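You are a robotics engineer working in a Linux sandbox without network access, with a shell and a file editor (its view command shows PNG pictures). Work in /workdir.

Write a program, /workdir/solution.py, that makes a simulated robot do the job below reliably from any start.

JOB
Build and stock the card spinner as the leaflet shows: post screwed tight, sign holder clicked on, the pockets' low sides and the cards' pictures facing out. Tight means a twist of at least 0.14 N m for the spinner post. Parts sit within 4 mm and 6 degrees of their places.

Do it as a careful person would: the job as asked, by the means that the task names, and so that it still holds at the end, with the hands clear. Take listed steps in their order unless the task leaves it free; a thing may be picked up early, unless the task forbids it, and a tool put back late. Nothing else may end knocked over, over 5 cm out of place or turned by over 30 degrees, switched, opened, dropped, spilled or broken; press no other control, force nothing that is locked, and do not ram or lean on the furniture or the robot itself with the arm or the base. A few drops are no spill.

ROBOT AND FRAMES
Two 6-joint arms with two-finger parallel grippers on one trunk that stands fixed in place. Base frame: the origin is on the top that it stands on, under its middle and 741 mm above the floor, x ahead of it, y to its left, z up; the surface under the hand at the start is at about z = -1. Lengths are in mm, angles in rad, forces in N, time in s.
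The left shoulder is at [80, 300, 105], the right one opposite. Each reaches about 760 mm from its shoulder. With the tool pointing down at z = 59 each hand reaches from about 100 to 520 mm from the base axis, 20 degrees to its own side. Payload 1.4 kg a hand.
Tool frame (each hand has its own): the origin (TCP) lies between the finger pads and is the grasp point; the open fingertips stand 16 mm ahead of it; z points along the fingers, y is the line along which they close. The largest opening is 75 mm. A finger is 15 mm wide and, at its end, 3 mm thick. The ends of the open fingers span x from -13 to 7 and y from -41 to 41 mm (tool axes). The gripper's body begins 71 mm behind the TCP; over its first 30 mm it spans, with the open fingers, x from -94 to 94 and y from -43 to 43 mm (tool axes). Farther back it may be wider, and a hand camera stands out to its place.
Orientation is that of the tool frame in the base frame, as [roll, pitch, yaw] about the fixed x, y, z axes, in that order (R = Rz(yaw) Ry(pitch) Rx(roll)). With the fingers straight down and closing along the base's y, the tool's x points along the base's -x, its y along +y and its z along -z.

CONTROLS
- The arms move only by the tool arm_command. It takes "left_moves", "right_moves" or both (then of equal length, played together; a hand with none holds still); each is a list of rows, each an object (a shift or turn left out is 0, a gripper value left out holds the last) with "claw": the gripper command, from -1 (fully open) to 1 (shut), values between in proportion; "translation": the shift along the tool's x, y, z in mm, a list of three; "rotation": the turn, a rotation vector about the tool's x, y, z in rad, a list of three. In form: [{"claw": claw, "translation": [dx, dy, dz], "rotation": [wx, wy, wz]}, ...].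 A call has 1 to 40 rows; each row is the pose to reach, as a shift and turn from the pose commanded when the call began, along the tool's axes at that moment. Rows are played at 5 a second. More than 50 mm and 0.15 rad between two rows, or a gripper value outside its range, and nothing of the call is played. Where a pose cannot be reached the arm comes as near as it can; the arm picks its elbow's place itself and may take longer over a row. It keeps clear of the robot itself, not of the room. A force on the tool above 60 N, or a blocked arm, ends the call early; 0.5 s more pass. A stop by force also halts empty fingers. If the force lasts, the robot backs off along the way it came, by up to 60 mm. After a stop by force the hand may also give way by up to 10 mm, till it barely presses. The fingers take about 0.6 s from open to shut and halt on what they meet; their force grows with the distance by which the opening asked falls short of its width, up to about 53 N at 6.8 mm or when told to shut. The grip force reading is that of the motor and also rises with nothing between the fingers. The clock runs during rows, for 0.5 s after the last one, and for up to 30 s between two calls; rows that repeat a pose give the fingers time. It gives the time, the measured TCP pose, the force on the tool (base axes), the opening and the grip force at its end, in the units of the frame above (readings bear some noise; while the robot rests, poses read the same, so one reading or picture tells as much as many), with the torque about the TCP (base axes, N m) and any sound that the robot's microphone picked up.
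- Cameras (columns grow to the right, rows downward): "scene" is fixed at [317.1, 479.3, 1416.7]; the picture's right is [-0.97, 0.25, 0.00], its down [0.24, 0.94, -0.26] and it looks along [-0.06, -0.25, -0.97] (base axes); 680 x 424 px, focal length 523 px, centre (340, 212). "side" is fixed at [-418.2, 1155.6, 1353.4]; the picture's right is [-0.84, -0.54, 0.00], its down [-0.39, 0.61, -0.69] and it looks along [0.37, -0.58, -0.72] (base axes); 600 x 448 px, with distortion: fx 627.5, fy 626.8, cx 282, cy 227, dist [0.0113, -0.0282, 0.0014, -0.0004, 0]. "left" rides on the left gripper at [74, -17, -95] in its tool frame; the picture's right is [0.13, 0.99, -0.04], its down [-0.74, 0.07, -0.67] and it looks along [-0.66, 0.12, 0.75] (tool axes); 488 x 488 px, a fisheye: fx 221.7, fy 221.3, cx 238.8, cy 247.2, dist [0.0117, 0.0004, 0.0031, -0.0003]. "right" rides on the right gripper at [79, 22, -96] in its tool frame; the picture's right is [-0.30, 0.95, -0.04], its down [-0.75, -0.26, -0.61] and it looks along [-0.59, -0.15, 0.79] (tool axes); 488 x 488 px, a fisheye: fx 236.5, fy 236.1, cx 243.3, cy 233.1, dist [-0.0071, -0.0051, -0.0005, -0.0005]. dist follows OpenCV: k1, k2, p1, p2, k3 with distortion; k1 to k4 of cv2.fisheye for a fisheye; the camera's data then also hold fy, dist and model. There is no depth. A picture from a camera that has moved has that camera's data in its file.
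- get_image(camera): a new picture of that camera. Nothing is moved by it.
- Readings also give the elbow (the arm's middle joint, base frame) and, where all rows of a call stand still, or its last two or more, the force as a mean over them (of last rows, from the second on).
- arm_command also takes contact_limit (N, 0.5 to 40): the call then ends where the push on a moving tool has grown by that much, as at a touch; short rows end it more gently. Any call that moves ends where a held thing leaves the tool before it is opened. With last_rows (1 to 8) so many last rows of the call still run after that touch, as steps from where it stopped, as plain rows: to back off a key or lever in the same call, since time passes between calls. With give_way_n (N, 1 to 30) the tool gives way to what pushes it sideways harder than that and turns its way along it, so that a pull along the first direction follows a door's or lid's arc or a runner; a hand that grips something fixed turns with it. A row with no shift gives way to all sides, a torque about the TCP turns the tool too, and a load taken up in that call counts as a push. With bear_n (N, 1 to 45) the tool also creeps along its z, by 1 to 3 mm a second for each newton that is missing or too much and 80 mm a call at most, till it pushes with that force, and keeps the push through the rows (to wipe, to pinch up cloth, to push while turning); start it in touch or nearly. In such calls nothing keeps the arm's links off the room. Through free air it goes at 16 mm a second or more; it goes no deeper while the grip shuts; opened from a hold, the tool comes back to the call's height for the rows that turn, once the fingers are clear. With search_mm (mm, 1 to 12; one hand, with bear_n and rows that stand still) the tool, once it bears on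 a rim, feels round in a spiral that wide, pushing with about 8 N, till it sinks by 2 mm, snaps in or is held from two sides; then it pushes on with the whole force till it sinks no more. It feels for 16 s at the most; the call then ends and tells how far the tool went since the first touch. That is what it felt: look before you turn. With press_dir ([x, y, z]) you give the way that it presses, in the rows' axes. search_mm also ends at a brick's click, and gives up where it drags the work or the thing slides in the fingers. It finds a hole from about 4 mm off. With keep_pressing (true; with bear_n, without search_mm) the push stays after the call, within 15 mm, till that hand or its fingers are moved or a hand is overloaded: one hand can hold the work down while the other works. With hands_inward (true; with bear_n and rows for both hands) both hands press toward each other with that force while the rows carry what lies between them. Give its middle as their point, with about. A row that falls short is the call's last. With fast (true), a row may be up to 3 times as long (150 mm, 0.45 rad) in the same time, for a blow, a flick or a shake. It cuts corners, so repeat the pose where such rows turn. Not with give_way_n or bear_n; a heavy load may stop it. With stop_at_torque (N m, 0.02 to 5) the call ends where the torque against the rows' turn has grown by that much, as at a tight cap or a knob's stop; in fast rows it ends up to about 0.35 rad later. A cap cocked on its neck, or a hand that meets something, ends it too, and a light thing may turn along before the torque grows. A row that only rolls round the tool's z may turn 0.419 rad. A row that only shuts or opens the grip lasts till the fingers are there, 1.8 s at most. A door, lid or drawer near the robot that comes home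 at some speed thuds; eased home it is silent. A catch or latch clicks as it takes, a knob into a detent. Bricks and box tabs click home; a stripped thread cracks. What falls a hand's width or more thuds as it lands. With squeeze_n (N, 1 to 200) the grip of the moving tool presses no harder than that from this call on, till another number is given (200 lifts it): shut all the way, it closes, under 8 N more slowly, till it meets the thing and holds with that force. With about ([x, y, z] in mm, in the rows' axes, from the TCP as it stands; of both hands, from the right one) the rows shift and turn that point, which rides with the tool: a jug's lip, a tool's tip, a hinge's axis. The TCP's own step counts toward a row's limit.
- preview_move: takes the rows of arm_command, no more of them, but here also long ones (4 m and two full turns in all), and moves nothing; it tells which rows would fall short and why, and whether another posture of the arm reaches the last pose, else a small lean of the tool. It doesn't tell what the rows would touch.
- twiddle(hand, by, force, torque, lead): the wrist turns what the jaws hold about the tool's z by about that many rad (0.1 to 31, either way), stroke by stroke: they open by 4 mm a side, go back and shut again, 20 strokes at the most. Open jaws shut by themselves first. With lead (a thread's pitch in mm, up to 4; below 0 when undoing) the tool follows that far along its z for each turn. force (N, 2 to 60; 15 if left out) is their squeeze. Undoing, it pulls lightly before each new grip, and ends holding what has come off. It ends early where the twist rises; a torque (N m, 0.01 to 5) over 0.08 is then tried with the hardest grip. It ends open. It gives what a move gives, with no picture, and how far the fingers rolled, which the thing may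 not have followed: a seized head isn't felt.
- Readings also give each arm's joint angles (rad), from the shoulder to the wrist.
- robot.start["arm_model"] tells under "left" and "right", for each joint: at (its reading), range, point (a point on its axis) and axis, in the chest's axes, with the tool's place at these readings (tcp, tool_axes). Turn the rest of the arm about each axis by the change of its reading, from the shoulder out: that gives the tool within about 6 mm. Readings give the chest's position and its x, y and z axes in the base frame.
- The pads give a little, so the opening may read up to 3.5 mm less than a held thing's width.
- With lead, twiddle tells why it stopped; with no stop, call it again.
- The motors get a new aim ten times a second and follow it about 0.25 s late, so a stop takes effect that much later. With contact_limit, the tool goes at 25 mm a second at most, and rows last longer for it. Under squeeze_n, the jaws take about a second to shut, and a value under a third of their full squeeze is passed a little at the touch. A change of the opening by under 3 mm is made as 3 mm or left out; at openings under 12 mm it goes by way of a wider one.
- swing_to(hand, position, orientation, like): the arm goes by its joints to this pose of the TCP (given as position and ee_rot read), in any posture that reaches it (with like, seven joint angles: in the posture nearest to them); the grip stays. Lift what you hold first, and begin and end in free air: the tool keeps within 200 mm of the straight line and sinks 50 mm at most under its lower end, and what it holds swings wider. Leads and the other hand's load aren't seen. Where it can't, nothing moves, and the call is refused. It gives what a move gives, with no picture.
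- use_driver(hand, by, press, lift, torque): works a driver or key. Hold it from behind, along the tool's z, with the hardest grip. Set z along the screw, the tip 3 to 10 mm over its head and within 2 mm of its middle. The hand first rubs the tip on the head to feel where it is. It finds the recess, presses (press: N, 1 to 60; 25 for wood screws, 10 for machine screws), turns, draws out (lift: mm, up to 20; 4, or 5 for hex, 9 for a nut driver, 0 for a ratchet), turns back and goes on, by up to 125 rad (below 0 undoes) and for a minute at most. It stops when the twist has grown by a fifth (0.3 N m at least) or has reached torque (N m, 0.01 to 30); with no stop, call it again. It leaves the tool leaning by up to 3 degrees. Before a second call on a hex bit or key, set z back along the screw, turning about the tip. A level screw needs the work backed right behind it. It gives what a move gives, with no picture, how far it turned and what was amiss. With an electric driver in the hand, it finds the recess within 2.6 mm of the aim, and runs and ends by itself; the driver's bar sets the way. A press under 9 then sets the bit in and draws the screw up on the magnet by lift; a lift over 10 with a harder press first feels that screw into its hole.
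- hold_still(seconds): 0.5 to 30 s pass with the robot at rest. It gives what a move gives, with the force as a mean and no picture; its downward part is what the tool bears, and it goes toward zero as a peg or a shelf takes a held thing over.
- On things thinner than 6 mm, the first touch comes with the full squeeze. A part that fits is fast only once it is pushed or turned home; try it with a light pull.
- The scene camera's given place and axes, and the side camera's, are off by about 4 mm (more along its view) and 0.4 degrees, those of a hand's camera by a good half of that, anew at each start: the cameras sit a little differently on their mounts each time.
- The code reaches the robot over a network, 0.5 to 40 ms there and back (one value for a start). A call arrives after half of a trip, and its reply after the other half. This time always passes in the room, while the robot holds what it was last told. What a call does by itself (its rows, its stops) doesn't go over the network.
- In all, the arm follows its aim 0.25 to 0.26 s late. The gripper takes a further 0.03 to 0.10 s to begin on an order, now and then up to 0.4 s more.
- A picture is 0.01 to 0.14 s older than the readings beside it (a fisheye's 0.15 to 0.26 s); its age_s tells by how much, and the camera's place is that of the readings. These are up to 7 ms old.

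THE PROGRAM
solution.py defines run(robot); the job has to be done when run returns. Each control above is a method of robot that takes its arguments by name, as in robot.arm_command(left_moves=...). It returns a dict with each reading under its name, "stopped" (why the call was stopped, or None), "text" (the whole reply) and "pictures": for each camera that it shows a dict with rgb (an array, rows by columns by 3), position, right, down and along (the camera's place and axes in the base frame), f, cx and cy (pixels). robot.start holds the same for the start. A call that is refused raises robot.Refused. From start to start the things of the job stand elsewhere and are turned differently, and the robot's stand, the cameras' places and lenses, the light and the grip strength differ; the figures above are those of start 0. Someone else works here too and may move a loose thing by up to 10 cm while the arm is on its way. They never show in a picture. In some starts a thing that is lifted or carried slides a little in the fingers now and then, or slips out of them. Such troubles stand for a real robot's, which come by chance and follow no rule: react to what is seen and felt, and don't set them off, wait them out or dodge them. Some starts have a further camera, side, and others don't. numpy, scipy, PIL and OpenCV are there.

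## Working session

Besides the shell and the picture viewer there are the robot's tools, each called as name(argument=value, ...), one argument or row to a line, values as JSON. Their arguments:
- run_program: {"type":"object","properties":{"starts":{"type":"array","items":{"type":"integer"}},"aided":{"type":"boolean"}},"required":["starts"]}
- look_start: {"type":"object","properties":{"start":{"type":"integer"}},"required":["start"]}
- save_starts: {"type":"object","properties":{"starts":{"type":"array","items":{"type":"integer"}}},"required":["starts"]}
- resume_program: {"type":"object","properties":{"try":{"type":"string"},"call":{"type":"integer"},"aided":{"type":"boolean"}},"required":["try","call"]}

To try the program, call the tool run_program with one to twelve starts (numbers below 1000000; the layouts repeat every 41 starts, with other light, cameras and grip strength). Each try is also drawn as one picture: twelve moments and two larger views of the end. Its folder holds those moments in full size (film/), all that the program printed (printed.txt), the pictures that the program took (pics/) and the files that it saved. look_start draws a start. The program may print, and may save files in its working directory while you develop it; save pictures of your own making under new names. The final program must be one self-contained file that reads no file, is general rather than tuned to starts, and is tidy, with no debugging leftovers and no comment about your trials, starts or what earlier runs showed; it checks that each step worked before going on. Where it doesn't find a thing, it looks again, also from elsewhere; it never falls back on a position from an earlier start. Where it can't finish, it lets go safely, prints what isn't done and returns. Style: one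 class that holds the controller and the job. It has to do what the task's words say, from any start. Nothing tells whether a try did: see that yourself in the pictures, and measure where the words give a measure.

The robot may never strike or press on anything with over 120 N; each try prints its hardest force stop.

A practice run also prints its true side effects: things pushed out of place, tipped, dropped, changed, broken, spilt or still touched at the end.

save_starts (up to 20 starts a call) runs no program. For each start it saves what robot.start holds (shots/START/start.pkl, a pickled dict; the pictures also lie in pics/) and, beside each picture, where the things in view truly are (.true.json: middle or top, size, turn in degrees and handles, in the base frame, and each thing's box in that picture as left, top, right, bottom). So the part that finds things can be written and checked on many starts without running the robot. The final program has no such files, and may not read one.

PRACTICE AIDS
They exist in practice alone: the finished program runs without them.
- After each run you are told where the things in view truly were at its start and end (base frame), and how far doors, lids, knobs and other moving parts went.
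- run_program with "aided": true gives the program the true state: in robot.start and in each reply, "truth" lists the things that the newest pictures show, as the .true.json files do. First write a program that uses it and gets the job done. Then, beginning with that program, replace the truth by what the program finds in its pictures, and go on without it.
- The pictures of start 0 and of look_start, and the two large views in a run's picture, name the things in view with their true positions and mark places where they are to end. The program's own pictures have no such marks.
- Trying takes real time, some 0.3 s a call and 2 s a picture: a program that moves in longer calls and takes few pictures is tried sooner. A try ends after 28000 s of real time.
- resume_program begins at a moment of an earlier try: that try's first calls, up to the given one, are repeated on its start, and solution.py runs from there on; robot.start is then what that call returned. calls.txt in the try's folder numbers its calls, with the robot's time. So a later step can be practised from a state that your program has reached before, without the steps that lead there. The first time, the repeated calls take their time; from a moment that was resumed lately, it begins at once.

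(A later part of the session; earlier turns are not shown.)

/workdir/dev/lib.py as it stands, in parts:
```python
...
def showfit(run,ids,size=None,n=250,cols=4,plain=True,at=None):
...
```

```bash
cd /workdir && cat src/o_plan.py
```

```text
    # ------------------------------------------------------------------------ keeping clear

    def bodies(self, *but):
        return [(thing.kind.shape, thing.pose) for thing in self.things
                if not any(thing is other for other in but)]

    def balls(self, hand, joints, gap):
        """The middles and radii of balls that fill an arm, and of points on what it holds."""
        arm = self.arms[hand]
        bent = joints + self.sag(hand, joints)
        middles, radii = arm_balls(hand, bent + arm.error.joints, gap, arm.mount)
        load = np.zeros((0, 3))
        if arm.held:
            load = apply(true_pose(hand, bent, arm.error) @ arm.in_hand, arm.held.kind.shape.edges[::3, :3])
        return np.vstack([apply(arm.error.root, middles), load]), np.r_[radii, np.zeros(len(load))]

    def space_of(self, hand):
        """The balls that fill a resting arm."""
        arm = self.arms[hand]
        if arm.space[0] is not arm.aim:
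            middles, radii = self.balls(hand, arm.aim, OPEN)
            arm.space = arm.aim, middles[(radii > 6) | (radii == 0)], radii[(radii > 6) | (radii == 0)]
        return arm.space[1:]

    def clearance(self, hand, joints, gap=None, touching=()):
        """The least distance from an arm and its load to all else. The fingers and the load may
        meet the things that they are touching."""
        arm = self.arms[hand]
        middles, radii = self.balls(hand, joints, arm.gap if gap is None else gap)
        bulky = np.arange(len(radii)) < np.count_nonzero(radii) - 2 * len(FINGER_BALLS)
        local = apply(inverse(self.zone.pose), middles[2:])[:, :2]
        others, their_radii = self.space_of(OTHER[hand])
        own = self_clearance(hand, middles, radii)
        if own < 45:    # the robot guards itself too, by its motors' angles
            own = min(own, self_clearance(hand, *arm_balls(hand, joints, OPEN, arm.mount)))
        gaps = [(middles[:, 2] - radii - self.floor - np.where(bulky, 25, -25 if touching else 8))[2:],
                np.minimum(local - self.zone.low, self.zone.high - local).min(1) - radii[2:],
                self.clutter.query(middles, distance_upper_bound=100)[0] - radii - 14,
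                (cdist(middles, others) - their_radii).min(1) - radii - 30, own,
                (middles[LINK_BALLS - 2] - ARM_ROOT[hand]) @ turn(2, joints[0])[:3, 0] - 35]    # wrist to first axis
        middles, radii, bulky = middles[1:], radii[1:], bulky[1:]    # the shoulder stays where it is
        for each in self.things:
            shape, local = each.kind.shape, apply(inverse(each.pose), middles)
            near = norm(local - shape.middle) < shape.reach + radii + 30
            if any(each is touched for touched in touching):
                near &= bulky
            if each is not arm.held and near.any():
                gaps.append(distance_to(shape, local[near]) - radii[near])
        self.why = int(np.argmin([each.min() for each in gaps]))  #D
        return min(each.min() for each in gaps)

    def route(self, hand, goal):
        """Postures by which an arm gets to a goal, clear of everything."""
        start = self.arms[hand].aim
        ends = [(forward(hand, joints)[:3, 3], self.clearance(hand, joints)) for joints in (start, goal)]

        def clear(a, b, margin):
            count = int(abs(a - b).max() / 0.025) + 2
            for joints in self.rng.permutation(np.linspace(a, b, count)):
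                place = forward(hand, joints)[:3, 3]
                need = min([margin] + [min(room, 6) - 2 + norm(place - end) / 10 for end, room in ends])
                if self.clearance(hand, joints) < need:
                    return False
            return True

        def escapes(joints):
            pose = forward(hand, joints)
            ways = [shift(z=up) @ pose @ shift(z=-back) for up, back in ((40, 0), (0, 50), (60, 40), (120, 0))]
            ways = [np.minimum(solve(hand, way), JOINT_HIGH) for way in ways]
            ways += [joints - [0, lift, bend, 0, 0, 0] for lift, bend in ((0.15, 0.1), (0.3, 0), (0.3, 0.25))]
            ways += [np.r_[joints[0], PARKED[1:4], joints[4:]], np.r_[joints[0], PARKED[1:]]]
            ways += list(joints + self.rng.normal(size=(8, 6)) * 0.2 - [0, 0.2, 0, 0, 0, 0])
            return [way for way in ways if joint_room(way) >= 0]

        for margin in (25, 15, 7):
            if clear(start, goal, margin):
                return [goal]
            outs, ins = ([end] + [way for way in escapes(end) if clear(end, way, margin)]
                         for end in (start, goal))
            pairs = sorted(itertools.product(outs, ins),
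                           key=lambda pair: norm(np.diff([start, *pair, goal], axis=0)).sum())
            for out, back in pairs:
                if clear(out, back, margin):
                    return [way for way in (out, back) if way is not start and way is not goal] + [goal]
        # Failing that, these ways branch out at random till two of them meet.
        trees = [[ways[:1]] + [[ways[0], way] for way in ways[1:]] for ways in (outs, ins)]
        for side in [0, 1] * 250:
            path = trees[side][self.rng.integers(len(trees[side]))]
            way = path[-1] + self.rng.normal(size=6) * self.rng.choice([0.04, 0.15]) - [0, 0.05, 0, 0, 0, 0]
            if joint_room(way) >= 0 and clear(path[-1], way, 7):
                trees[side].append(path + [way])
                other = min(trees[1 - side], key=lambda each: norm(each[-1] - way))
                if clear(way, other[-1], 7):
                    return (path + [way] + other[::-1])[::1 - 2 * side][1:]
        return None

    def travel(self, hand, goal, gap=None):
        """Goes to a posture by a clear route; tells whether it got there."""
        arm, postures = self.arms[hand], self.route(hand, goal)
        plog('route', hand, postures and len(postures), goal)  #D
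        arm.bias = np.zeros(3)
        return bool(postures) and self.follow(hand, postures, 0.7 if arm.held else 1.0, gap=gap)

    def berth(self, hand):
        """An arm's raised posture, swung as far aside as there is room."""
        postures = [(PARKED + [swing, 0, 0, 0, 0, 0]) * MIRROR[hand] for swing in (0.9, 0.6, 0.3)]
        return next((joints for joints in postures if self.clearance(hand, joints, OPEN) > 28), PARKED)

    def park(self, hand):
        """Takes an arm up and out of the way."""
        berth = self.berth(hand)
        if norm(self.arms[hand].aim - berth) > 0.05:
            self.travel(hand, berth)

    # ------------------------------------------------------------------------ finding the parts

    def viewpoints(self, hand, points, distance, bodies, avoid=(), height=0.8):
        """Postures from which a hand's camera sees points, the best first: near the distance and
        the height (an angle), and from other directions than the eyes to avoid."""
        target, mount, options = np.mean(points, 0), self.arms[hand].mount, []
        lows, highs = (0.8, -np.pi, 0.2, -0.6, -0.2, -0.9), (2.4, np.pi, 1.45, 0.6, 0.25, 0.9)
        for far, yaw, rise, pan, tilt, roll in self.rng.uniform(lows, highs, (2500, 6)):
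            look = hand_pose(target, yaw, np.pi / 2 - rise) @ shift(z=-far * distance)
            tool = look @ turn(2, roll) @ turn(0, 0.6 * pan) @ turn(1, 0.22 + tilt) @ shift(*-mount[:3, 3])
            joints = self.motors(hand, tool)
            if joint_room(joints) > 0.02:
                apart = min([1.1] + [norm(unit(eye - target) + look[:3, 2]) for eye in avoid])
                options.append((abs(np.log(far)) + 0.5 * abs(rise - height) - apart, joints, look[:3, 3]))
        other = self.arms[OTHER[hand]]
        bodies = bodies + arm_bodies(OTHER[hand], other.aim + other.error.joints, other.gap, other.error.root)
        clear = ((cost + 2 * hidden(points, eye, bodies).mean(), joints)
                 for cost, joints, eye in sorted(options, key=FIRST) if self.clearance(hand, joints, OPEN) > 30)
        return [joints for _, joints in sorted(itertools.islice(clear, 80), key=FIRST)]

    def aim_camera(self, hand, points, distance, bodies=(), avoid=(), height=0.8):
        """Moves a hand's camera to see points; tells whether it could."""
        postures = self.viewpoints(hand, points, distance, list(bodies), avoid, height)
        return any(self.travel(hand, joints, OPEN) for joints in postures[:3])

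    def views_around(self, hand, place, count, distance=230):
        views = []
        for _ in range(count):
            if self.aim_camera(hand, place[None], distance, avoid=[view.pose[:3, 3] for view in views]):
                views.append(self.look(hand))
        return views

    def nearer_hand(self, place):
        return min(HANDS, key=lambda hand: norm(place - ARM_ROOT[hand]))

    def seek(self, kind, views, bodies, centre, extent, growth=0.0, least=0.17):
        """The fit of the likeliest thing of a kind around a place, if the views show one clearly enough."""
        best, best_score, turning = None, least, 0.08 * (len(kind.yaws) * len(kind.attitudes) > 1)
        for pose, response in likely_poses(views, kind, bodies, centre, extent):
            for attitude in kind.attitudes if 0.75 * np.sqrt(response) > best_score else ():
                leaning = 0.07 * (lean(attitude) > DEG)
                found = fit(views, kind.shape, pose @ attitude, [3, 3, 5, leaning, leaning, turning, growth], bodies, pose)
                score = found.share * np.sqrt(response) * (1 - leaning)
                if score > best_score and found.share > least + 0.13:
                    best, best_score = found, score
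        plog('seek', kind.name, best and (best.pose[:3, 3], round(heading(best.pose) / DEG), round(lean(best.pose) / DEG), round(float(best.share), 2)), best_score)  #D
        return best

    def discover(self, name, views, beside=None, growth=0.0):
        """Adds the thing of a kind that the views show, beside another thing or else anywhere;
        takes further views if they show none."""
        areas = [(beside.pose[:3, 3], (200, 200))] if beside else []
        for attempt, least in enumerate((0.17, 0.14, 0.11)):
            for area in areas + [(np.r_[TOP_MIDDLE, self.floor + 4], TOP_EXTENT)]:
                if found := self.seek(self.kinds[name], views, self.bodies(), *area, growth, least):
                    self.resize(found.growth)
                    return self.add(name, righted(found.pose))
            for hand in HANDS:
                for posture in OVERLOOKS[attempt::3]:
                    self.follow(hand, [REST, (0.7 * posture + 0.3 * REST) * MIRROR[hand]])
                    views.append(self.look(hand))
                self.follow(hand, [REST])
        raise RuntimeError(f"the {name} was not found")

    def add(self, name, pose, on=None):
        self.things.append(SimpleNamespace(kind=self.kinds[name], pose=pose, on=on, home=False))
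        return self.things[-1]

    def resize(self, growth):
        if abs(growth) > 1e-4:
            self.size *= 1 + growth
            self.kinds = kit(self.size)
            for thing in self.things:
                thing.kind = self.kinds[thing.kind.name]

    def relocate(self, thing, pose):
        """Gives a thing a new pose; what sits on it goes along."""
        for other in self.things:
            if other.on is thing:
                self.relocate(other, pose @ inverse(thing.pose) @ other.pose)
        thing.pose = pose

    def measure(self, thing, views, spread, poses=None, pivot=None, merit=lambda found: found.share):
        """The best fit of a thing in the nearest views, starting from its pose or from several."""
        views = sorted(views, key=lambda view: norm(view.pose[:3, 3] - thing.pose[:3, 3]))[:14]
        found = [fit(views, thing.kind.shape, pose, spread, self.bodies(thing), pivot)
                 for pose in poses or [thing.pose]]
        dev_fit(self, thing, views, spread, found, pivot)  #D
        return max(found, key=merit)

    def ground(self, thing, views):
        """Measures a loose, upright thing afresh as standing on the top or the board, if it nearly does."""
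        drops = thing.pose[2, 3] - np.array([self.floor, self.board.pose[2, 3]])
        poses = [shift(z=-drop) @ thing.pose for drop in drops if abs(drop) < 5]
        if poses and lean(thing.pose) < DEG:
            thing.pose = self.measure(thing, views, [1.5, 1.5, 0, 0, 0, 0, 0], poses).pose
        return thing

    def mark_bounds(self, cloud):
        """Notes the clutter around the parts, and the zone that the arms keep to, clear of walls."""
        cloud = cloud[cloud[:, 2] > self.floor + 28]
        for shape, pose in self.bodies():
            cloud = cloud[distance_to(shape, apply(inverse(pose), cloud)) > 22]
        cloud = cloud[np.unique((cloud / 6).round(), axis=0, return_index=True)[1]]
        company = KDTree(cloud).query_ball_point(cloud, 70, return_length=True)
        self.clutter = KDTree(cloud[company > (cloud[:, 2] - self.floor) / 25])    # lone high points are mismatches
        back = inverse(self.rack.pose)
        corners = np.vstack([apply(back @ pose, shape.corners) for shape, pose in self.bodies()])[:, :2]
        arms = np.vstack([apply(back, self.balls(hand, joints, OPEN)[0][:LINK_BALLS])
                          for hand in HANDS for joints in (REST, PARKED)])[:, :2]
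        self.zone = SimpleNamespace(pose=self.rack.pose,
                                    low=np.minimum(corners.min(0) - [400, 290], arms.min(0) - 95),
                                    high=np.maximum(corners.max(0) + [200, 290], arms.max(0) + 95))

    def level(self, views):
        """Rights the frame that the arms are calibrated in, till most things stand upright in it,
        and measures them afresh. Gives that turn."""
        for thing in self.things:
            thing.pose = self.measure(thing, views, [3, 3, 3, 0.02, 0.02, 0.02, 0]).pose
        up = unit(np.median([thing.pose[:3, 2] for thing in self.things], 0))
        righting = nudged(self.foot.pose, np.r_[0, 0, 0, np.cross(up, UP)]) @ inverse(self.foot.pose)
        plog('LEVEL', *[thing.pose[:2, 2] / DEG for thing in self.things])  #D
        for arm in self.arms.values():
            arm.error.root = righting @ arm.error.root
        for view in views:
            self.situate(view)
        for thing in self.things:
            thing.pose = righted(righting @ thing.pose)
            thing.pose = self.measure(thing, views, [1.5, 1.5, 1.5, 0, 0, 0.01, 0]).pose
        return righting

    def survey(self):
        """Calibrates the arms and finds all the parts, first from afar and then from near by."""
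        views = self.overlook()
        cloud = self.calibrate(views)
        self.turntable = self.discover("turntable", views, growth=0.04)
        self.foot = self.discover("foot", views)
        self.floor = self.foot.pose[2, 3]
        self.rack = self.discover("full rack", views)
        if (inverse(self.rack.pose) @ self.foot.pose)[1, 3] < 0:    # its cards stand away from the foot
            self.rack.pose = self.rack.pose @ turn(2, np.pi)
        self.post = self.discover("post", views)
        self.mark_bounds(cloud)
        sights = [self.post.pose[:3, 3], self.foot.pose[:3, 3], apply(self.rack.pose, [0, CARD_ROW / 2, 0])]
        self.floor += 70    # till the low parts are known too
        for hand in HANDS:
            for place in sights:
                far = norm(place - ARM_ROOT[hand])
                count = 3 if hand == self.nearer_hand(place) else 2 if far < 650 else 1
                views += self.views_around(hand, place + 40 * UP, count)
            self.park(hand)
        cloud = self.calibrate(views)
        self.resize(self.measure(self.turntable, views, [3, 3, 3, 0.01, 0.01, 0.02, 0.01]).growth)
        cloud = apply(self.level(views), cloud)
        self.floor = self.foot.pose[2, 3]
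        self.board = SimpleNamespace(kind=SimpleNamespace(name="board"), on=None,
                                     pose=shift(*self.turntable.pose[:2, 3], self.post.pose[2, 3]))
        self.holder, self.bearing, self.sign = (self.ground(self.discover(name, views, self.post), views)
                                                for name in ("holder", "bearing", "sign"))
        self.take_stock(views)
        self.mark_bounds(cloud)
        for card in self.cards:
            self.find_picture(card, views)

    def take_stock(self, views):
        """Measures each card in the rack, and each pocket and which way it faces."""
        self.rack.kind = self.kinds["rack"]
        self.pockets, self.cards = (
            [self.add(name, self.rack.pose @ shift(*self.size * np.array([x, y, RACK])), self.rack)
             for x in RACK_PLACES] for name, y in (("pocket", 0), ("card", CARD_ROW)))
        for card in self.cards * 2:
            stand = upright(card.pose[:3, 3], heading(self.rack.pose))
            leans = [stand @ turn(1, angle * DEG) for angle in (-4, 0, 4)]
            card.pose = self.measure(card, views, [1, 1, 0.3, 0, 0.02, 0.01, 0], leans).pose
        for pocket in self.pockets:
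            ways = [pocket.pose, pocket.pose @ turn(2, np.pi)]
            pocket.pose = self.measure(pocket, views, [0.7, 0.7, 0.3, 0, 0, 0.01, 0], ways).pose

    def find_picture(self, card, views):
        """Turns a card's pose so that it faces the way that its picture does, which has a greeting over it.
        While the views leave that in doubt, further ones are taken from either side."""
        across, up = np.meshgrid(np.linspace(-24, 24, 33), np.linspace(CARD - 31, CARD - 5, 19))
        patch = apply(card.pose, self.size * np.dstack([0 * up, across, up]))
        middle, (front, edgewise) = patch.mean((0, 1)), card.pose[:3, :2].T

        def vote(view):
            way = view.pose[:3, 3] - middle
            seen, printed = print_seen(view, patch, (abs(across) < 17) & (up < CARD - 17), self.bodies(card))
            weight = seen ** 2 * max(0, abs(unit(way) @ front) - 0.15) * (250 / max(norm(way), 200)) ** 4
            return weight * np.sign(way @ front) * printed

        votes, nearer = sum(map(vote, views)), self.nearer_hand(middle)
        plog('picture0', votes)  #D
        for hand, side in itertools.product((nearer, OTHER[nearer]), (front, -front)):
            avoid = [middle + 200 * way for way in (edgewise, -edgewise, UP, -side)]
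            if abs(votes) < 1.5 and self.aim_camera(hand, patch[0, ::16] + 3 * side, 170, self.bodies(), avoid):
                views.append(self.look(hand))
                votes += vote(views[-1])
                plog('picture+', hand, unit(views[-1].pose[:3, 3] - middle) @ front, vote(views[-1]))  #D
                self.park(hand)
        plog('picture', votes)  #D
        card.pose = card.pose @ turn(2, np.pi * (votes < 0))

    def trace(self, thing, views, centre, extent):
        """The fit of a thing, with all that it is joined to, where it was or else around a place."""
        shape, bodies = self.as_one(thing)
        kind = SimpleNamespace(**{**vars(thing.kind), "shape": shape})
        if thing is self.turntable and thing.on:
            kind.attitudes = [turn(2, angle * DEG) for angle in range(0, 360, 18)]
        leaning = 0.04 * (thing is not self.foot and not thing.on)
        spread = np.array([4, 4, 4, leaning, leaning, 0.08 * (len(kind.yaws) * len(kind.attitudes) > 1), 0])
        found = [fit(views, shape, thing.pose, spread, bodies)]
        for each in [kind] + [self.kinds["fallen post"]] * (thing is self.post):
            found += filter(None, [self.seek(each, views, bodies, centre, extent)])
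        plog('TRACE', kind.name, np.array([each.share for each in found]))  #D
        best = max(found, key=lambda each: each.share + 0.04 * (each is found[0]))
        return fit(views, shape, best.pose, spread / 2, bodies)

    def find_again(self, root):
        """Looks at a thing on the top from several sides; if it is not there, seeks it all over the top."""
        mark = self.turntable if self.turntable.on is root else max(self.stack(root), key=lambda part: bool(part.kind.colour))
        floor, views = self.floor, []
        height = floor + 4 + mark.pose[2, 3] - root.pose[2, 3]
        for middle, extent in ((mark.pose[:2, 3], (130, 130)), (TOP_MIDDLE, TOP_EXTENT)):
            self.floor += 70    # it may stand anywhere
            for hand in HANDS:
                place = np.r_[middle, height] + [0, np.sign(ARM_ROOT[hand][1]) * (extent[1] - extent[0]) / 2, 40]
                if not self.arms[hand].held:
                    views += self.views_around(hand, place, 3 if hand == self.nearer_hand(place) else 1, 190 + extent[0] / 2)
                    self.park(hand)
                views.append(self.look(hand))
            self.floor = floor
            found = self.trace(mark, views, np.r_[middle, height], extent)
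            plog('FOUND', mark.kind.name, found.share, found.count, (difference(found.pose, mark.pose) * [1, 1, 1, 57, 57, 57]).round(1), dev_err(mark.kind, found.pose, [t for v in views for t in v.truth or []]))  #D
            if found.share > 0.3:
                self.relocate(root, righted(found.pose @ inverse(mark.pose) @ root.pose))
                if root is self.bearing:
                    self.ground(root, views)
                return
        raise RuntimeError(f"the {root.kind.name} is lost or has fallen over")
```

```bash
cd /workdir && dev/tt 061_start458 "sign" 200 | head -20; cd dev; rm -f v.png; python3 -c "
from lib import *
showfit('061_start458',[168,169],size=220,n=2)
"; cat lib.py | head -80
```

```text
seek sign None 0.17
seek sign None 0.17
seek sign array416.85 401.02 1.85 9 0 0.34 0.15
fit 11 sign 14 share 0.3 1525 d -0.4 -0. -0. -0. -0. 0. err 7.5 4.9 -2.8 yaw -22 tilt 0.0/0
 world sign 416.5 400.9 2.5 9 err 7.5 4.9 -2.8 yaw -22 tilt 0.0/0
MOVE sign left 1.54 to holder pitch 40 0. 0. 46. swivel 0 call 1137 t 1978.0
fit 168 sign 1140 share 0.3 154 d -3.1 -0.8 -0.2 0. -0. 1.4 err 4.6 3.7 -2.9 yaw -20 tilt 0.0/0
fit 169 sign 1140 share 0.3 0.33 155 d 0.7 0.3 0. -0. 0. 1.5 err 4.1 5.2 -2.7 yaw -20 tilt 0.0/0
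REFIT sign 0.33 155 3.37
MISHAP the sign is not between the fingers call 1149
seek sign None 0.17
TRACE sign 0.11
FOUND sign 0.13 678 -9.6 -5. -15.2 0.7 -5.4 1.4 err 24.5 21.8 -0.1 yaw -38 tilt 5.5/110
seek sign None 0.17
TRACE sign 0.12
FOUND sign 0.12 1196 5.5 1.6 -20.7 2.8 -2.2 2.8 err 41.4 27.3 -5.5 yaw -37 tilt 3.6/110
RuntimeError: the sign is not between the fingers
RuntimeError: the sign is lost or has fallen over
import sys,pickle,time,glob
import os
_s=''.join(open(_f).read() for _f in sorted(glob.glob('/workdir/src/[a-w]_*.py')));_p='/tmp/all_%d.py'%os.getpid();open(_p,'w').write(_s);exec(compile(_s,_p,'exec'))
from cam import grid
np.set_printoptions(precision=2,suppress=True,linewidth=190)
def loadrun(run,calls=None,prep=True):
    run=glob.glob(f'/workdir/runs/{run}')[0]
    d=pickle.load(open(run+'/log.pkl','rb'));V=[];job=d['job']=fakejob(d)
    F=sorted((int(f.split('/')[-1].split('_')[0]),f) for f in glob.glob(run+'/pics/*.png') if 'left' in f or 'right' in f)[-len(d['views']):]
    for v,(_,f) in zip(d['views'],F):
        if calls and not calls[0]<=v['call']<=calls[1]: continue
        v=SimpleNamespace(**v);v.rgb=cv2.imread(f)[...,::-1].copy()
        if prep: prepare(v)
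        v.pose0=v.pose;job.situate(v);v.tool=true_pose(v.hand,v.joints,d['err'][v.hand]);V.append(v)
    d['views']=V;d['by']={v.call:v for v in V}
    return d
def plane(v,o,a,b,w,h,res=0.2,step=10,T=np.eye(4),dots=True):
    """rectified view of the plane o + X a + Y b, Y upward in the picture"""
    X,Y=np.meshgrid(np.arange(w[0],w[1],res),np.arange(h[1],h[0],-res))
    P=np.array(o)+X[...,None]*np.array(a)+Y[...,None]*np.array(b)
    uv=project(v.lens,apply(inverse(v.pose)@T,P)).astype(np.float32)
    im=cv2.remap(v.rgb,uv[...,0],uv[...,1],cv2.INTER_LANCZOS4)
    if dots:
      for y in range(-300,300,step):
        for x in range(-300,300,step):
            cv2.circle(im,(int((x-w[0])/res),int((h[1]-y)/res)),2 if x==y==0 else 1,(255,0,0),-1)
        if y%(2*step)==0: cv2.putText(im,str(y),(0,int((h[1]-y)/res)+4),0,.35,(255,255,0))
    return im
def side(v,o,w,h,**k):
    a=unit(np.cross(np.array(o)-v.pose[:3,3],UP));return plane(v,o,a,UP,w,h,**k)
def zoom(v,P,size,n=300,draw=(),occ=True):
    """upright pinhole view toward P, size mm across, with outlines of (shape,pose) drawn"""
    e=v.pose[:3,3];a=unit(np.array(P)-e);r=unit(np.cross(a,UP));d=np.cross(a,r);D=norm(np.array(P)-e);res=size/n
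    X,Y=np.meshgrid((np.arange(n)-n/2)*res,(np.arange(n)-n/2)*res)
    uv=pixels_of(v,np.array(P)+X[...,None]*r+Y[...,None]*d).astype(np.float32);im=cv2.remap(v.rgb,uv[...,0],uv[...,1],cv2.INTER_LANCZOS4)
    for k,(s,T) in enumerate(draw):
        E=moved(T,outline(s,apply(inverse(T),e)))[:,:3]
        if occ: E=E[in_sight(v,E,list(draw))]
        E=E-e
        for x,y in zip(E@r/(E@a)*D/res+n/2,E@d/(E@a)*D/res+n/2):
            if 0<=x<n-1 and 0<=y<n-1: im[int(y):int(y)+2,int(x):int(x)+2]=[(255,0,0),(0,0,255),(255,255,0)][k%3]
    return im
def recal(V):
    c,n=calibrate(V)
    for v in V:
        prepare(v);v.tool=true_pose(v.hand,v.joints,c[v.hand]);v.pose=v.tool@nudged(v.mount,c[v.hand].mount);v.robot=gripper(v.tool,getattr(v,'gap',75))
    return c,n

def plog(*a): print(*[round(float(x),2) if isinstance(x,(float,np.floating)) else x for x in a])
def fakejob(d,i=-1):
    job=SpinnerJob(SimpleNamespace(start=d['log'][i][4]))
    for h in HANDS: job.arms[h].error=d['err'][h]
    return job
def alltruth(V): return list({(t['name'],tuple(t['centre'])):t for v in V for t in v.truth or [] if 'centre' in t}.values())
def showfit(run,ids,size=None,n=250,cols=4,plain=True,at=None):
    run=glob.glob(f'/workdir/runs/{run}')[0].split('/')[-1];X=pickle.load(open(f'/workdir/runs/{run}/log.pkl','rb'))['extra'];ims=[]
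    for i in ids:
        x=X[i];d=loadrun(run,calls=(min(x['calls']),max(x['calls'])));K=kit(x['size']);s=K[x['name']].shape
        for c in x['calls'][:2]:
            v=d['by'][c];P=apply(x['pose'],s.middle if at is None else at)
            if plain: ims.append(zoom(v,P,size or 3*s.reach,n))
            ims.append(zoom(v,P,size or 3*s.reach,n,draw=[(s,x['pose'])]+[(K[k].shape,p) for k,p in x['others'] if norm(p[:3,3]-P)<170]))
    grid(ims,cols)
def viewfix(v,V):
    """free pose correction of one view against calibrated views"""
    W=[v]+V;M=match_views(W);k=M[0]==0;M=[m[k] for m in M];C=np.array([w.pose for w in W]);x=np.zeros(6);sp=np.r_[5,5,5,.02,.02,.02]
    for tol in np.r_[np.geomspace(.02,.0015,10),[.0015]*5]:
        C[0]=nudged(v.pose,x);m,J=sight_line_misses(C,M);w=tol/(tol**2+m**2/4);J=J[:,:6]*w[:,None];N=J.T@J+np.diag(sp**-2.);x-=np.linalg.solve(N,J.T@(w*m)+x/sp**2)
    return x,np.sqrt(np.diag(np.linalg.inv(N))),int((abs(m)<.003).sum())
def plot(x,y,xr,yr,size=(190,130),title=''):
    im=np.full((size[1],size[0],3),255,np.uint8);f=lambda a,b:(int((a-xr[0])/(xr[1]-xr[0])*size[0]),int((yr[1]-b)/(yr[1]-yr[0])*size[1]))
    cv2.line(im,f(xr[0],0),f(xr[1],0),(200,200,200));cv2.line(im,f(0,yr[0]),f(0,yr[1]),(200,200,200));cv2.rectangle(im,(0,0),(size[0]-1,size[1]-1),(0,0,0))
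    for a,b in zip(x,y): cv2.circle(im,f(a,np.clip(b,*yr)),1,(0,0,200),-1)
    cv2.putText(im,title,(3,12),0,.4,(0,0,0));return im
def dev_fit(*a): pass
def dev_err(*a): return ''
DEV=SimpleNamespace(miss=[])
def statejob(run,tag):
    d=pickle.load(open(f'/workdir/runs/{run}/log.pkl','rb'));job=fakejob(d);st=pickle.load(open(f'/workdir/runs/{run}/state_{tag}.pkl','rb'))
    vars(job).update(st);job.kinds=kit(job.size)
```

View /workdir/dev/v.png

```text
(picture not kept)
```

```bash
cd /workdir && cat src/c_fit.py src/d_parts.py
```

```text
# ---------------------------------------------------------------------------- fitting

def pixels_of(view, points):
    return project(view.lens, apply(inverse(view.pose), points))


def sample(image, pixels):
    """The image's values at an array of pixels."""
    flat = pixels.reshape(-1, 2).astype(np.float32)
    rows = np.resize(flat, (len(flat) // 512 + 1, 512, 2))
    values = cv2.remap(image, rows, None, cv2.INTER_LINEAR)
    return values.reshape(-1, *image.shape[2:])[:len(flat)].reshape(pixels.shape[:-1] + image.shape[2:])


def prepare(view):
    """Adds to a view the tones that edges are sought in, and where it shows anything."""
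    view.tones = cv2.GaussianBlur(np.log(view.rgb.astype(np.float32) + 30), (0, 0), 0.6)
    rows, columns = np.indices(view.rgb.shape[:2])
    off_centre = norm(np.dstack([columns, rows]) - view.lens.centre)
    lit = np.percentile(off_centre[cv2.medianBlur(view.rgb, 5).max(2) > 25], 99.9) - 9
    view.shown = cv2.erode(np.float32(off_centre < lit), np.ones((7, 7)), borderValue=0)
    return view


def in_sight(view, points, bodies):
    seen = sample(view.shown, pixels_of(view, points)) > 0.5
    seen[seen] = ~hidden(points[seen], view.pose[:3, 3], view.robot + bodies)
    return seen


def distinct_edges(view, shape, pose, bodies):
    """The visible outline of a posed shape, less the creases that blur into its silhouette."""
    eye = view.pose[:3, 3]
    edges = moved(pose, outline(shape, apply(inverse(pose), eye)))
    edges = edges[in_sight(view, edges[:, :3], bodies + [(shape, pose)])]
    sights = edges[:, :3] - eye
    across = unit(np.cross(sights, edges[:, 3:]))

    def flanked(by):
        return np.all([hidden(eye + 2 * (sights + side * by * across), eye, [(shape, pose)])
                       for side in (-1, 1)], 0)

    return edges[~flanked(0.3) | flanked(2.2 * norm(sights)[:, None] / view.lens.focal[0])]


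def find_edges(view, shape, pose, bodies, span):
    """The picture's strongest edges within a span (mm) across the outline of a posed shape.

    For each point of the outline it gives the point, its shift in the picture per mm that it
    moves, and the edges' offsets (pixels) and strengths."""
    edges = distinct_edges(view, shape, pose, bodies)
    pixels = pixels_of(view, edges[:, :3])
    slopes = pixels_of(view, edges[:, None, :3] + np.eye(3)) - pixels[:, None]
    along = unit(np.einsum("ni,nij->nj", edges[:, 3:], slopes))
    across = along[:, ::-1] * [1, -1]
    slopes = np.einsum("nij,nj->ni", slopes, across)
    reach = min(3 + np.ceil(span * norm(slopes).max(initial=0)), 30)
    steps = np.arange(-reach - 1, reach + 1.1, 0.5)
    lines = pixels[:, None] + steps[:, None] * across[:, None]
    tones = sum(sample(view.tones, lines + side * along[:, None]) for side in (-1, 0, 1)) / 3
    change = tones[:, 2:] - tones[:, :-2]
    grey = change.mean(2)
    change = np.hypot(grey, 1.5 * norm(change - grey[..., None]))
    before, at, after = change[:, :-2], change[:, 1:-1], change[:, 2:]
    peaks = at * (at > before) * (at >= after) * (sample(view.shown, lines[:, 2:-2]) > 0.5)
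    offsets = steps[2:-2] + np.clip(0.25 * (after - before) / (2 * at - before - after + 1e-9), -1, 1)
    strengths = peaks ** 2 / (peaks ** 2 + 0.035 ** 2)
    best = np.argsort(-strengths * (1 - 0.3 * abs(offsets) / reach), axis=1)[:, :5]
    return (edges[:, :3], slopes, np.take_along_axis(offsets, best, 1),
            np.take_along_axis(strengths, best, 1))


def fit(views, shape, pose, spread, bodies=(), pivot=None, within=np.inf):
    """Moves a shape onto its edges in the views.

    The spread tells how far it may shift and turn, in the frame of the pivot (its own, if none is
    given), and grow; only edges within a distance of the pivot count. The result holds the pose,
    the growth, and the share of the outline that lies on edges."""
    spread, total, rng = np.maximum(spread, 1e-6), np.zeros(7), np.random.default_rng(0)
    start, bodies = pose if pivot is None else pivot, list(bodies)
    axes, local = start[:3, :3], inverse(start) @ pose
    span = 2 * (spread[:3].max() + spread[3:].max() * shape.reach / 2)
    for width in (1.0, 0.4, 0.15, 0.0, 0.0):
        found = [find_edges(view, shape, pose, bodies, width * span + abs(total[6]) * shape.reach)
                 for view in views]
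        found = [np.concatenate(each) for each in zip(*found)]
        points, slopes, offsets, strengths = (each[norm(found[0] - start[:3, 3]) < within] for each in found)
        levers, slopes = (points - apply(start, total[:3])) @ axes, slopes @ axes
        jacobian = np.hstack([slopes, np.cross(levers, slopes), (levers * slopes).sum(1)[:, None]])
        offsets = offsets - jacobian[:, 6:] * total[6]
        blur = np.maximum(0.8, 0.3 * width * norm(jacobian * spread))[:, None]
        step = np.zeros(7)
        if width:
            some = rng.permutation(len(points))[:500]
            tries = np.vstack([step, rng.normal(size=(500, 7)) * spread * width])
            misses = ((tries @ jacobian[some].T)[..., None] - offsets[some]) / blur[some]
            scores = (strengths[some] / (1 + misses ** 2)).max(2).sum(1)
            step = tries[np.argmax(scores * (1 - 0.004 * norm((total + tries) / spread) ** 2))]
        for tolerance in np.geomspace(1.3, 0.7, 6):
            misses = offsets - (jacobian @ step)[:, None]
            weights = strengths * np.exp(-0.5 * (misses / (tolerance * blur)) ** 2)
            share = weights.max(1).sum() / (len(points) + 1)
            weights *= strengths / (weights.sum(1)[:, None] + 0.15) / (2 * blur) ** 2
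            normal = jacobian.T * weights.sum(1) @ jacobian + np.diag(spread ** -2)
            step = step + np.linalg.solve(normal, jacobian.T @ (weights * misses).sum(1)
                                          - (total + step) / spread ** 2)
        total = total + step
        pose = start @ to_pose(total) @ local
    return SimpleNamespace(pose=pose, growth=total[6], share=share, count=len(points), change=total)


# ---------------------------------------------------------------------------- finding

def ramp(values, zero, one):
    return np.clip((values - zero) / (one - zero), 0, 1)


def colour_map(view, colour):
    """How well each pixel has a colour, with the hand's own dark grey fingers as the standard."""
    rgb = cv2.GaussianBlur(view.rgb.astype(np.float32), (0, 0), 0.8) + 2
    tones = np.log(rgb / sample(rgb, view.finger_pixels).mean(0))
    light, red, blue = tones.mean(2), tones[..., 0] - tones[..., 1], tones[..., 2] - tones[..., 1]
    if colour == "pink":
        return ramp(red, 0.18, 0.3) * ramp(blue, 0.03, 0.12)
    if colour == "teal":
        return ramp(red, -0.32, -0.48)
    if colour == "brass":
        return ramp(blue, -0.35, -0.6) * ramp(red, 0.08, 0.22)
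    grey = ramp(np.hypot(red, blue - 0.03), 0.15, 0.08)
    grey = grey * ramp(light, 0.5, 0.85) if colour == "white" else grey
    return cv2.morphologyEx(grey, cv2.MORPH_CLOSE, np.ones((5, 5)))


def unhidden(view):
    """Where a view shows the room and not the robot."""
    if not hasattr(view, "room"):
        rows, columns = np.mgrid[2:view.shown.shape[0]:4, 2:view.shown.shape[1]:4]
        far = apply(view.pose, 900 * sight_lines(view.lens, np.c_[columns.ravel(), rows.ravel()]))
        free = np.float32(~hidden(far, view.pose[:3, 3], view.robot)).reshape(rows.shape)
        view.room = view.shown * cv2.resize(cv2.erode(free, np.ones((3, 3))), view.shown.shape[::-1])
    return view.room


def colour_agreement(views, colour, points):
    """How far the views agree that points have a colour."""
    votes, voters = 0.0, 0.4
    for view in views:
        pixels = pixels_of(view, points)
        weight = sample(unhidden(view), pixels) * np.minimum(400 / norm(points - view.pose[:3, 3]), 1) ** 2
        votes, voters = votes + weight * sample(colour_map(view, colour), pixels), voters + weight
    return np.float32(votes / voters)


def likely_poses(views, kind, bodies, centre, extent):
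    """Poses where a kind's section has its colour and the space around has not, and how clearly."""
    cell, section = 3.0, kind.section
    xs, ys = (np.arange(centre[i] - extent[i], centre[i] + extent[i], cell) for i in (0, 1))
    points = np.dstack(np.meshgrid(xs, ys, centre[2] + section.middle[2], indexing="ij"))
    agreement = colour_agreement(views, kind.colour, points) ** 2
    steps = cell * np.arange(-int(section.reach / cell) - 10, int(section.reach / cell) + 11)
    around = np.dstack(np.meshgrid(steps, steps, section.middle[2], indexing="ij"))

    def mean_over(region):
        return cv2.filter2D(agreement, -1, region / region.sum())

    responses = []
    for yaw in kind.yaws:
        local = apply(turn(2, -yaw), around)
        distance = distance_to(section, local)
        sides = [mean_over((abs(distance - 22) < 6) & (side * local[..., i] > 0))
                 for i in (0, 1) for side in (-1, 1)]
        responses.append(mean_over(distance < 2) - np.max(sides, 0) - 0.5 * np.mean(sides, 0))
    response, poses = np.max(responses, 0), []
    while response.max() > max([0.03] + [0.4 * clear for _, clear in poses]) and len(poses) < 5:
        best = np.unravel_index(response.argmax(), response.shape)
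        if all(distance_to(shape, apply(inverse(pose), points[best])) > 4 for shape, pose in bodies):
            yaw = kind.yaws[np.argmax([each[best] for each in responses])]
            poses.append((upright(np.r_[points[best][:2], centre[2]], yaw), response[best]))
        response[norm(points - points[best]) < max(0.3 * section.reach, 20)] = 0
    return poses


def point_cloud(views, matches):
    """Places of the room that matched features agree on."""
    i, j, here, there = matches
    cameras = np.array([view.pose for view in views])
    a, b = (np.einsum("nij,nj->ni", cameras[k, :3, :3], ways) for k, ways in ((i, here), (j, there)))
    normal, between = np.cross(a, b), cameras[j, :3, 3] - cameras[i, :3, 3]
    depths = (np.cross(between, b) * normal).sum(1) / (norm(normal) ** 2 + 1e-9)
    good = (abs(sight_line_misses(cameras, matches)[0]) < 0.004) & (norm(normal) > 0.15) & (depths > 80)
    for index, view in enumerate(views):
        good[i == index] &= sample(unhidden(view), project(view.lens, here[i == index])) > 0.5
    points = (cameras[i, :3, 3] + depths[:, None] * a)[good]
    return points[KDTree(points).query(points, k=[4])[0][:, 0] < 8]


def print_seen(view, patch, text, bodies):
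    """How much a view shows of the place for a text in a flat patch (a grid of points), and how much
    speaks for the text being there (over 0) or against it. Glare hides it, and so tells nothing."""
    seen = np.all([in_sight(view, patch.reshape(-1, 3) - drop * UP, bodies) for drop in (0, 5)], axis=0)
    seen, (rows, columns) = seen.reshape(text.shape), np.indices(text.shape)
    if not seen[text].any():
        return 0.0, 0.0
    tones = sample(view.tones, pixels_of(view, patch))[seen]
    shading = np.dstack([text, np.ones(text.shape), rows, columns, rows * columns])[seen]
    darkness = -np.linalg.lstsq(shading, tones.mean(1), rcond=None)[0][0]
    return seen[text].mean(), np.clip(darkness / 0.04 - 1, np.mean(tones > np.log(248 + 30)) - 1, 1.5)


# ---------------------------------------------------------------------------- the parts

# The kit's measures at size 1; its true size is found from the turntable. Each part's frame lies
# in the middle of its underside. The low side of a pocket and the picture of a card face along x.
COLLAR, SPINDLE, STUD = 20.0, 73.0, 85.0
BEARING, DISC, HUB = 10.0, 15.5, 38.0
SLOT_CIRCLE, SLOT_STEP = 78.1, 72 * DEG
POST_SHOULDER, POST, THREAD = 107.5, 115.5, 5.4
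HOLDER, SOCKET = 29.2, 15.5
TAB, POCKET_FLOOR, LOW_WALL, HIGH_WALL = 11.0, 3.3, 32.6, 62.6
CARD = 119.5
RACK, RACK_PLACES, CARD_ROW = 17.0, 46.6 * np.arange(-2, 3), -113.3


def kit(size):
    """The kinds of parts: their shapes, and by what colour, section and turns they are found."""
    slot = frame((-5.2, 5.2), (-21, 21), 0)
    slots = [turn(2, i * SLOT_STEP) @ shift(SLOT_CIRCLE, 0, DISC) for i in range(5)]
    ovals = [moved(shift(x, 0, 42) @ np.diag([1, *radii, 1]) @ turn(1, np.pi / 2), rim(1, 0, 60))
             for radii in ((37, 21), (31.5, 16)) for x in (-2.2, 2.2)]    # the sign's rim, and its printed ring
    rack = box((-116.5, 116.5), (-171.3, 61.7), (0, RACK))
    shapes = {
        "foot": shape_of([drum(65.2, 0, 8.2), drum(23.3, 13.7, COLLAR, 19.1), drum(6.7, COLLAR, SPINDLE),
                          drum(2.3, SPINDLE, STUD), hull(drum(64, 8, 13.5, 23).corners)]),
        "bearing": shape_of([drum(19.1, 0, BEARING)], [rim(8.0, BEARING), rim(19.1, 3.3), rim(19.1, 6.7)]),
        "turntable": shape_of([drum(100.4, 0, DISC), drum(18.6, DISC, HUB - 0.4)],
                              [moved(pose, slot) for pose in slots] + [rim(6.8, HUB - 0.4)]),
        "post": shape_of([drum(11.3, 0, 3), drum(11.3, 3, 7, 7.5), drum(7.5, 7, POST_SHOULDER),
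                          drum(5.8, POST_SHOULDER, POST)]),
        "holder": shape_of([drum(13.3, 0.6, HOLDER - 1.2, bevel=1.5)], [rim(4.5, HOLDER - 1.2)]),
        "sign": shape_of([hull(np.vstack(ovals[:2])[::2, :3], ovals[:2]), drum(4, 0, 24)], ovals[2:]),
        "pocket": shape_of([box((-6.3, -3.1), (-47.7, 47.7), (0, HIGH_WALL)),
                            box((-3.1, 6.3), (-47.7, 47.7), (0, LOW_WALL)),
                            box((-4, 4), (-19.5, 19.5), (-TAB, 0))],
                           [frame((-3.1, 3.1), (-44.6, 44.6), LOW_WALL)]),
        "card": shape_of([box((-1.5, 1.5), (-43.7, 43.7), (0, CARD))]),
        "stocked card": shape_of([hull(np.vstack([frame((-4, 2), (-43.7, 43.7), 0),    # all that it sways through
                                                  frame((-1.5, 14), (-43.7, 43.7), CARD)])[:, :3])]),
        "stock": shape_of([drum(98, 0, DISC + POCKET_FLOOR + CARD, 104)]),    # the room that pockets and cards take
        "rack": shape_of([rack], [moved(shift(x, 0, RACK), slot) for x in RACK_PLACES]),
        "full rack": shape_of([rack] + [box((x - 5, x + 5), (-48.3, 48.3), (RACK, RACK + HIGH_WALL))
                                        for x in RACK_PLACES]
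                              + [hull(box((x - 2, x + 2), (CARD_ROW - 44, CARD_ROW + 44),
                                          (RACK, RACK + CARD)).corners) for x in RACK_PLACES]),
    }
    shapes["fallen post"] = shapes["post"]
    any_way, one_way, two_ways = np.arange(-90, 90, 6) * DEG, [0.0], [0.0, np.pi]
    level, reversible = [np.eye(4)], [turn(2, angle) for angle in two_ways]
    leans = [turn(2, yaw) @ turn(1, 14 * DEG) for yaw in np.arange(0, 360, 60) * DEG]
    fallen = [way @ shift(0, size * POST / 2, 9) @ turn(0, np.pi / 2) for way in reversible]
    # The colour, the section that has it, the yaws of that section, the attitudes in which the
    # part shows such a section, and the mass (kg).
    traits = {
        "foot": ("white", [drum(62, 5, 9)], one_way, level, 0.8),
        "bearing": ("steel", [drum(17, 8, 10)], one_way, level + leans, 0.05),
        "turntable": ("pink", [drum(17, 28, 32)], one_way, [turn(2, i * SLOT_STEP / 4) for i in range(4)], 0.29),
        "post": ("brass", [drum(6, 73, 77)], one_way, level, 0.12),
        "fallen post": ("brass", [box((-5, 5), (-48, 48), (7, 11))], any_way, fallen, 0.12),
        "holder": ("pink", [drum(12, 16, 20)], one_way, level, 0.01),
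        "sign": ("white", [box((-1, 1), (-32, 32), (40, 44))], any_way, level, 0.01),
        "pocket": ("teal", [box((-4, 4), (-46, 46), (23, 27))], any_way, reversible, 0.04),
        "card": ("white", [box((-1, 1), (-41, 41), (88, 92))], any_way, level, 0.01),
        "full rack": ("teal", [box((x - 3, x + 3), (-46, 46), (62, 66)) for x in RACK_PLACES],
                      any_way, reversible, 0.8),
    }
    traits.update({name: (None, [rack], any_way, level, 0.01) for name in ("stocked card", "stock", "rack")})
    kinds = {name: SimpleNamespace(name=name, shape=scaled(shapes[name], size), colour=colour,
                                   section=scaled(shape_of(section), size), yaws=yaws, attitudes=attitudes,
                                   weight=9.81 * mass * size ** 3)
             for name, (colour, section, yaws, attitudes, mass) in traits.items()}
    # Where the pads may go, how thick the part is there, the turns that leave it alike for the
    # fingers, their squeeze (N), and how far it rises till it is free.
    all_ways = np.arange(0, 360, 15) * DEG
    holds = {
        "bearing": ([(0, 0, 11 / size)], 38.2, all_ways, 40, 20),
        "turntable": ([(0, 0, 27.5)], 37.2, all_ways, 200, 25),
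        "post": ([(0, 0, 70), (0, 0, 88)], 15.0, all_ways, 200, 30),
        "holder": ([(0, 0, 19)], 26.6, all_ways, 200, 25),
        "sign": ([(0, 0, 46), (0, 0, 61)], 3.4, two_ways, 30, 25),
        "pocket": ([(-4.7, y, 54) for y in (0, -17, 17, -34, 34)] + [(-4.7, y, 59) for y in (0, -10, 10)],
                   3.2, one_way, 40, 25),
        "card": ([(0, y, CARD - z) for y in (0, -24, 24) for z in (18, 28, 38)], 3.0, one_way, 25, 22),
        "stocked card": ([(5, 0, CARD - 18)], 3.0, one_way, 25, 22),
    }
    for name, (pads, thickness, alike, squeeze, rise) in holds.items():
        grips = [hand_pose(size * np.array(pad), yaw * DEG, pitch * DEG) @ shift(z=-PAD) for pad in pads
                 for yaw in ((90, -90) if alike is one_way else (90,)) for pitch in range(-40, 73, 8)]
        vars(kinds[name]).update(grips=grips, thickness=size * thickness, alike=alike, squeeze=squeeze,
                                 opening=size * thickness + (17 if thickness > 6 else 14), rise=rise)
    kinds["stocked card"].opening += 12
    # The part that it sits on, its poses there, and how deep it goes in.
    seats = {
        "bearing": ("foot", [upright(COLLAR * UP, yaw) for yaw in all_ways], STUD - COLLAR),
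        "turntable": ("foot", [upright((COLLAR + BEARING) * UP, yaw) for yaw in all_ways],
                      STUD - COLLAR - BEARING),
        "post": ("foot", [upright((SPINDLE + THREAD) * UP, yaw) for yaw in all_ways], STUD - SPINDLE - THREAD),
        "holder": ("post", [upright(POST_SHOULDER * UP, yaw) for yaw in all_ways], POST - POST_SHOULDER),
        "sign": ("holder", [upright((HOLDER - SOCKET) * UP, yaw) for yaw in all_ways], SOCKET),
        "pocket": ("turntable", slots, TAB),
        "card": ("pocket", [shift(1.0, 0, POCKET_FLOOR) @ turn(1, -3 * DEG)], LOW_WALL - POCKET_FLOOR),
    }
    for name, (host, poses, depth) in seats.items():
        vars(kinds[name]).update(host=host, depth=size * depth, stand_off=6.0 * (name == "card"),
                                 seats=[shift(*(size - 1) * pose[:3, 3]) @ pose for pose in poses],
                                 on_spindle=name in ("bearing", "turntable"), loose=name in ("pocket", "card", "sign"))
    return kinds


def seat_on(on, pose, depth, swivel=0.0):
    """A seat: the thing that it is on, the pose there, how deep a part goes in, and by how much the
    part is turned in the fingers beforehand."""
    return SimpleNamespace(on=on, pose=pose, depth=depth, swivel=swivel)
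```

```bash
cd /workdir/dev; rm -f v.png; python3 -c "
from lib import *
showfit('061_start458',[11,169],size=200,n=240)
"
```

```text
(no output)
```

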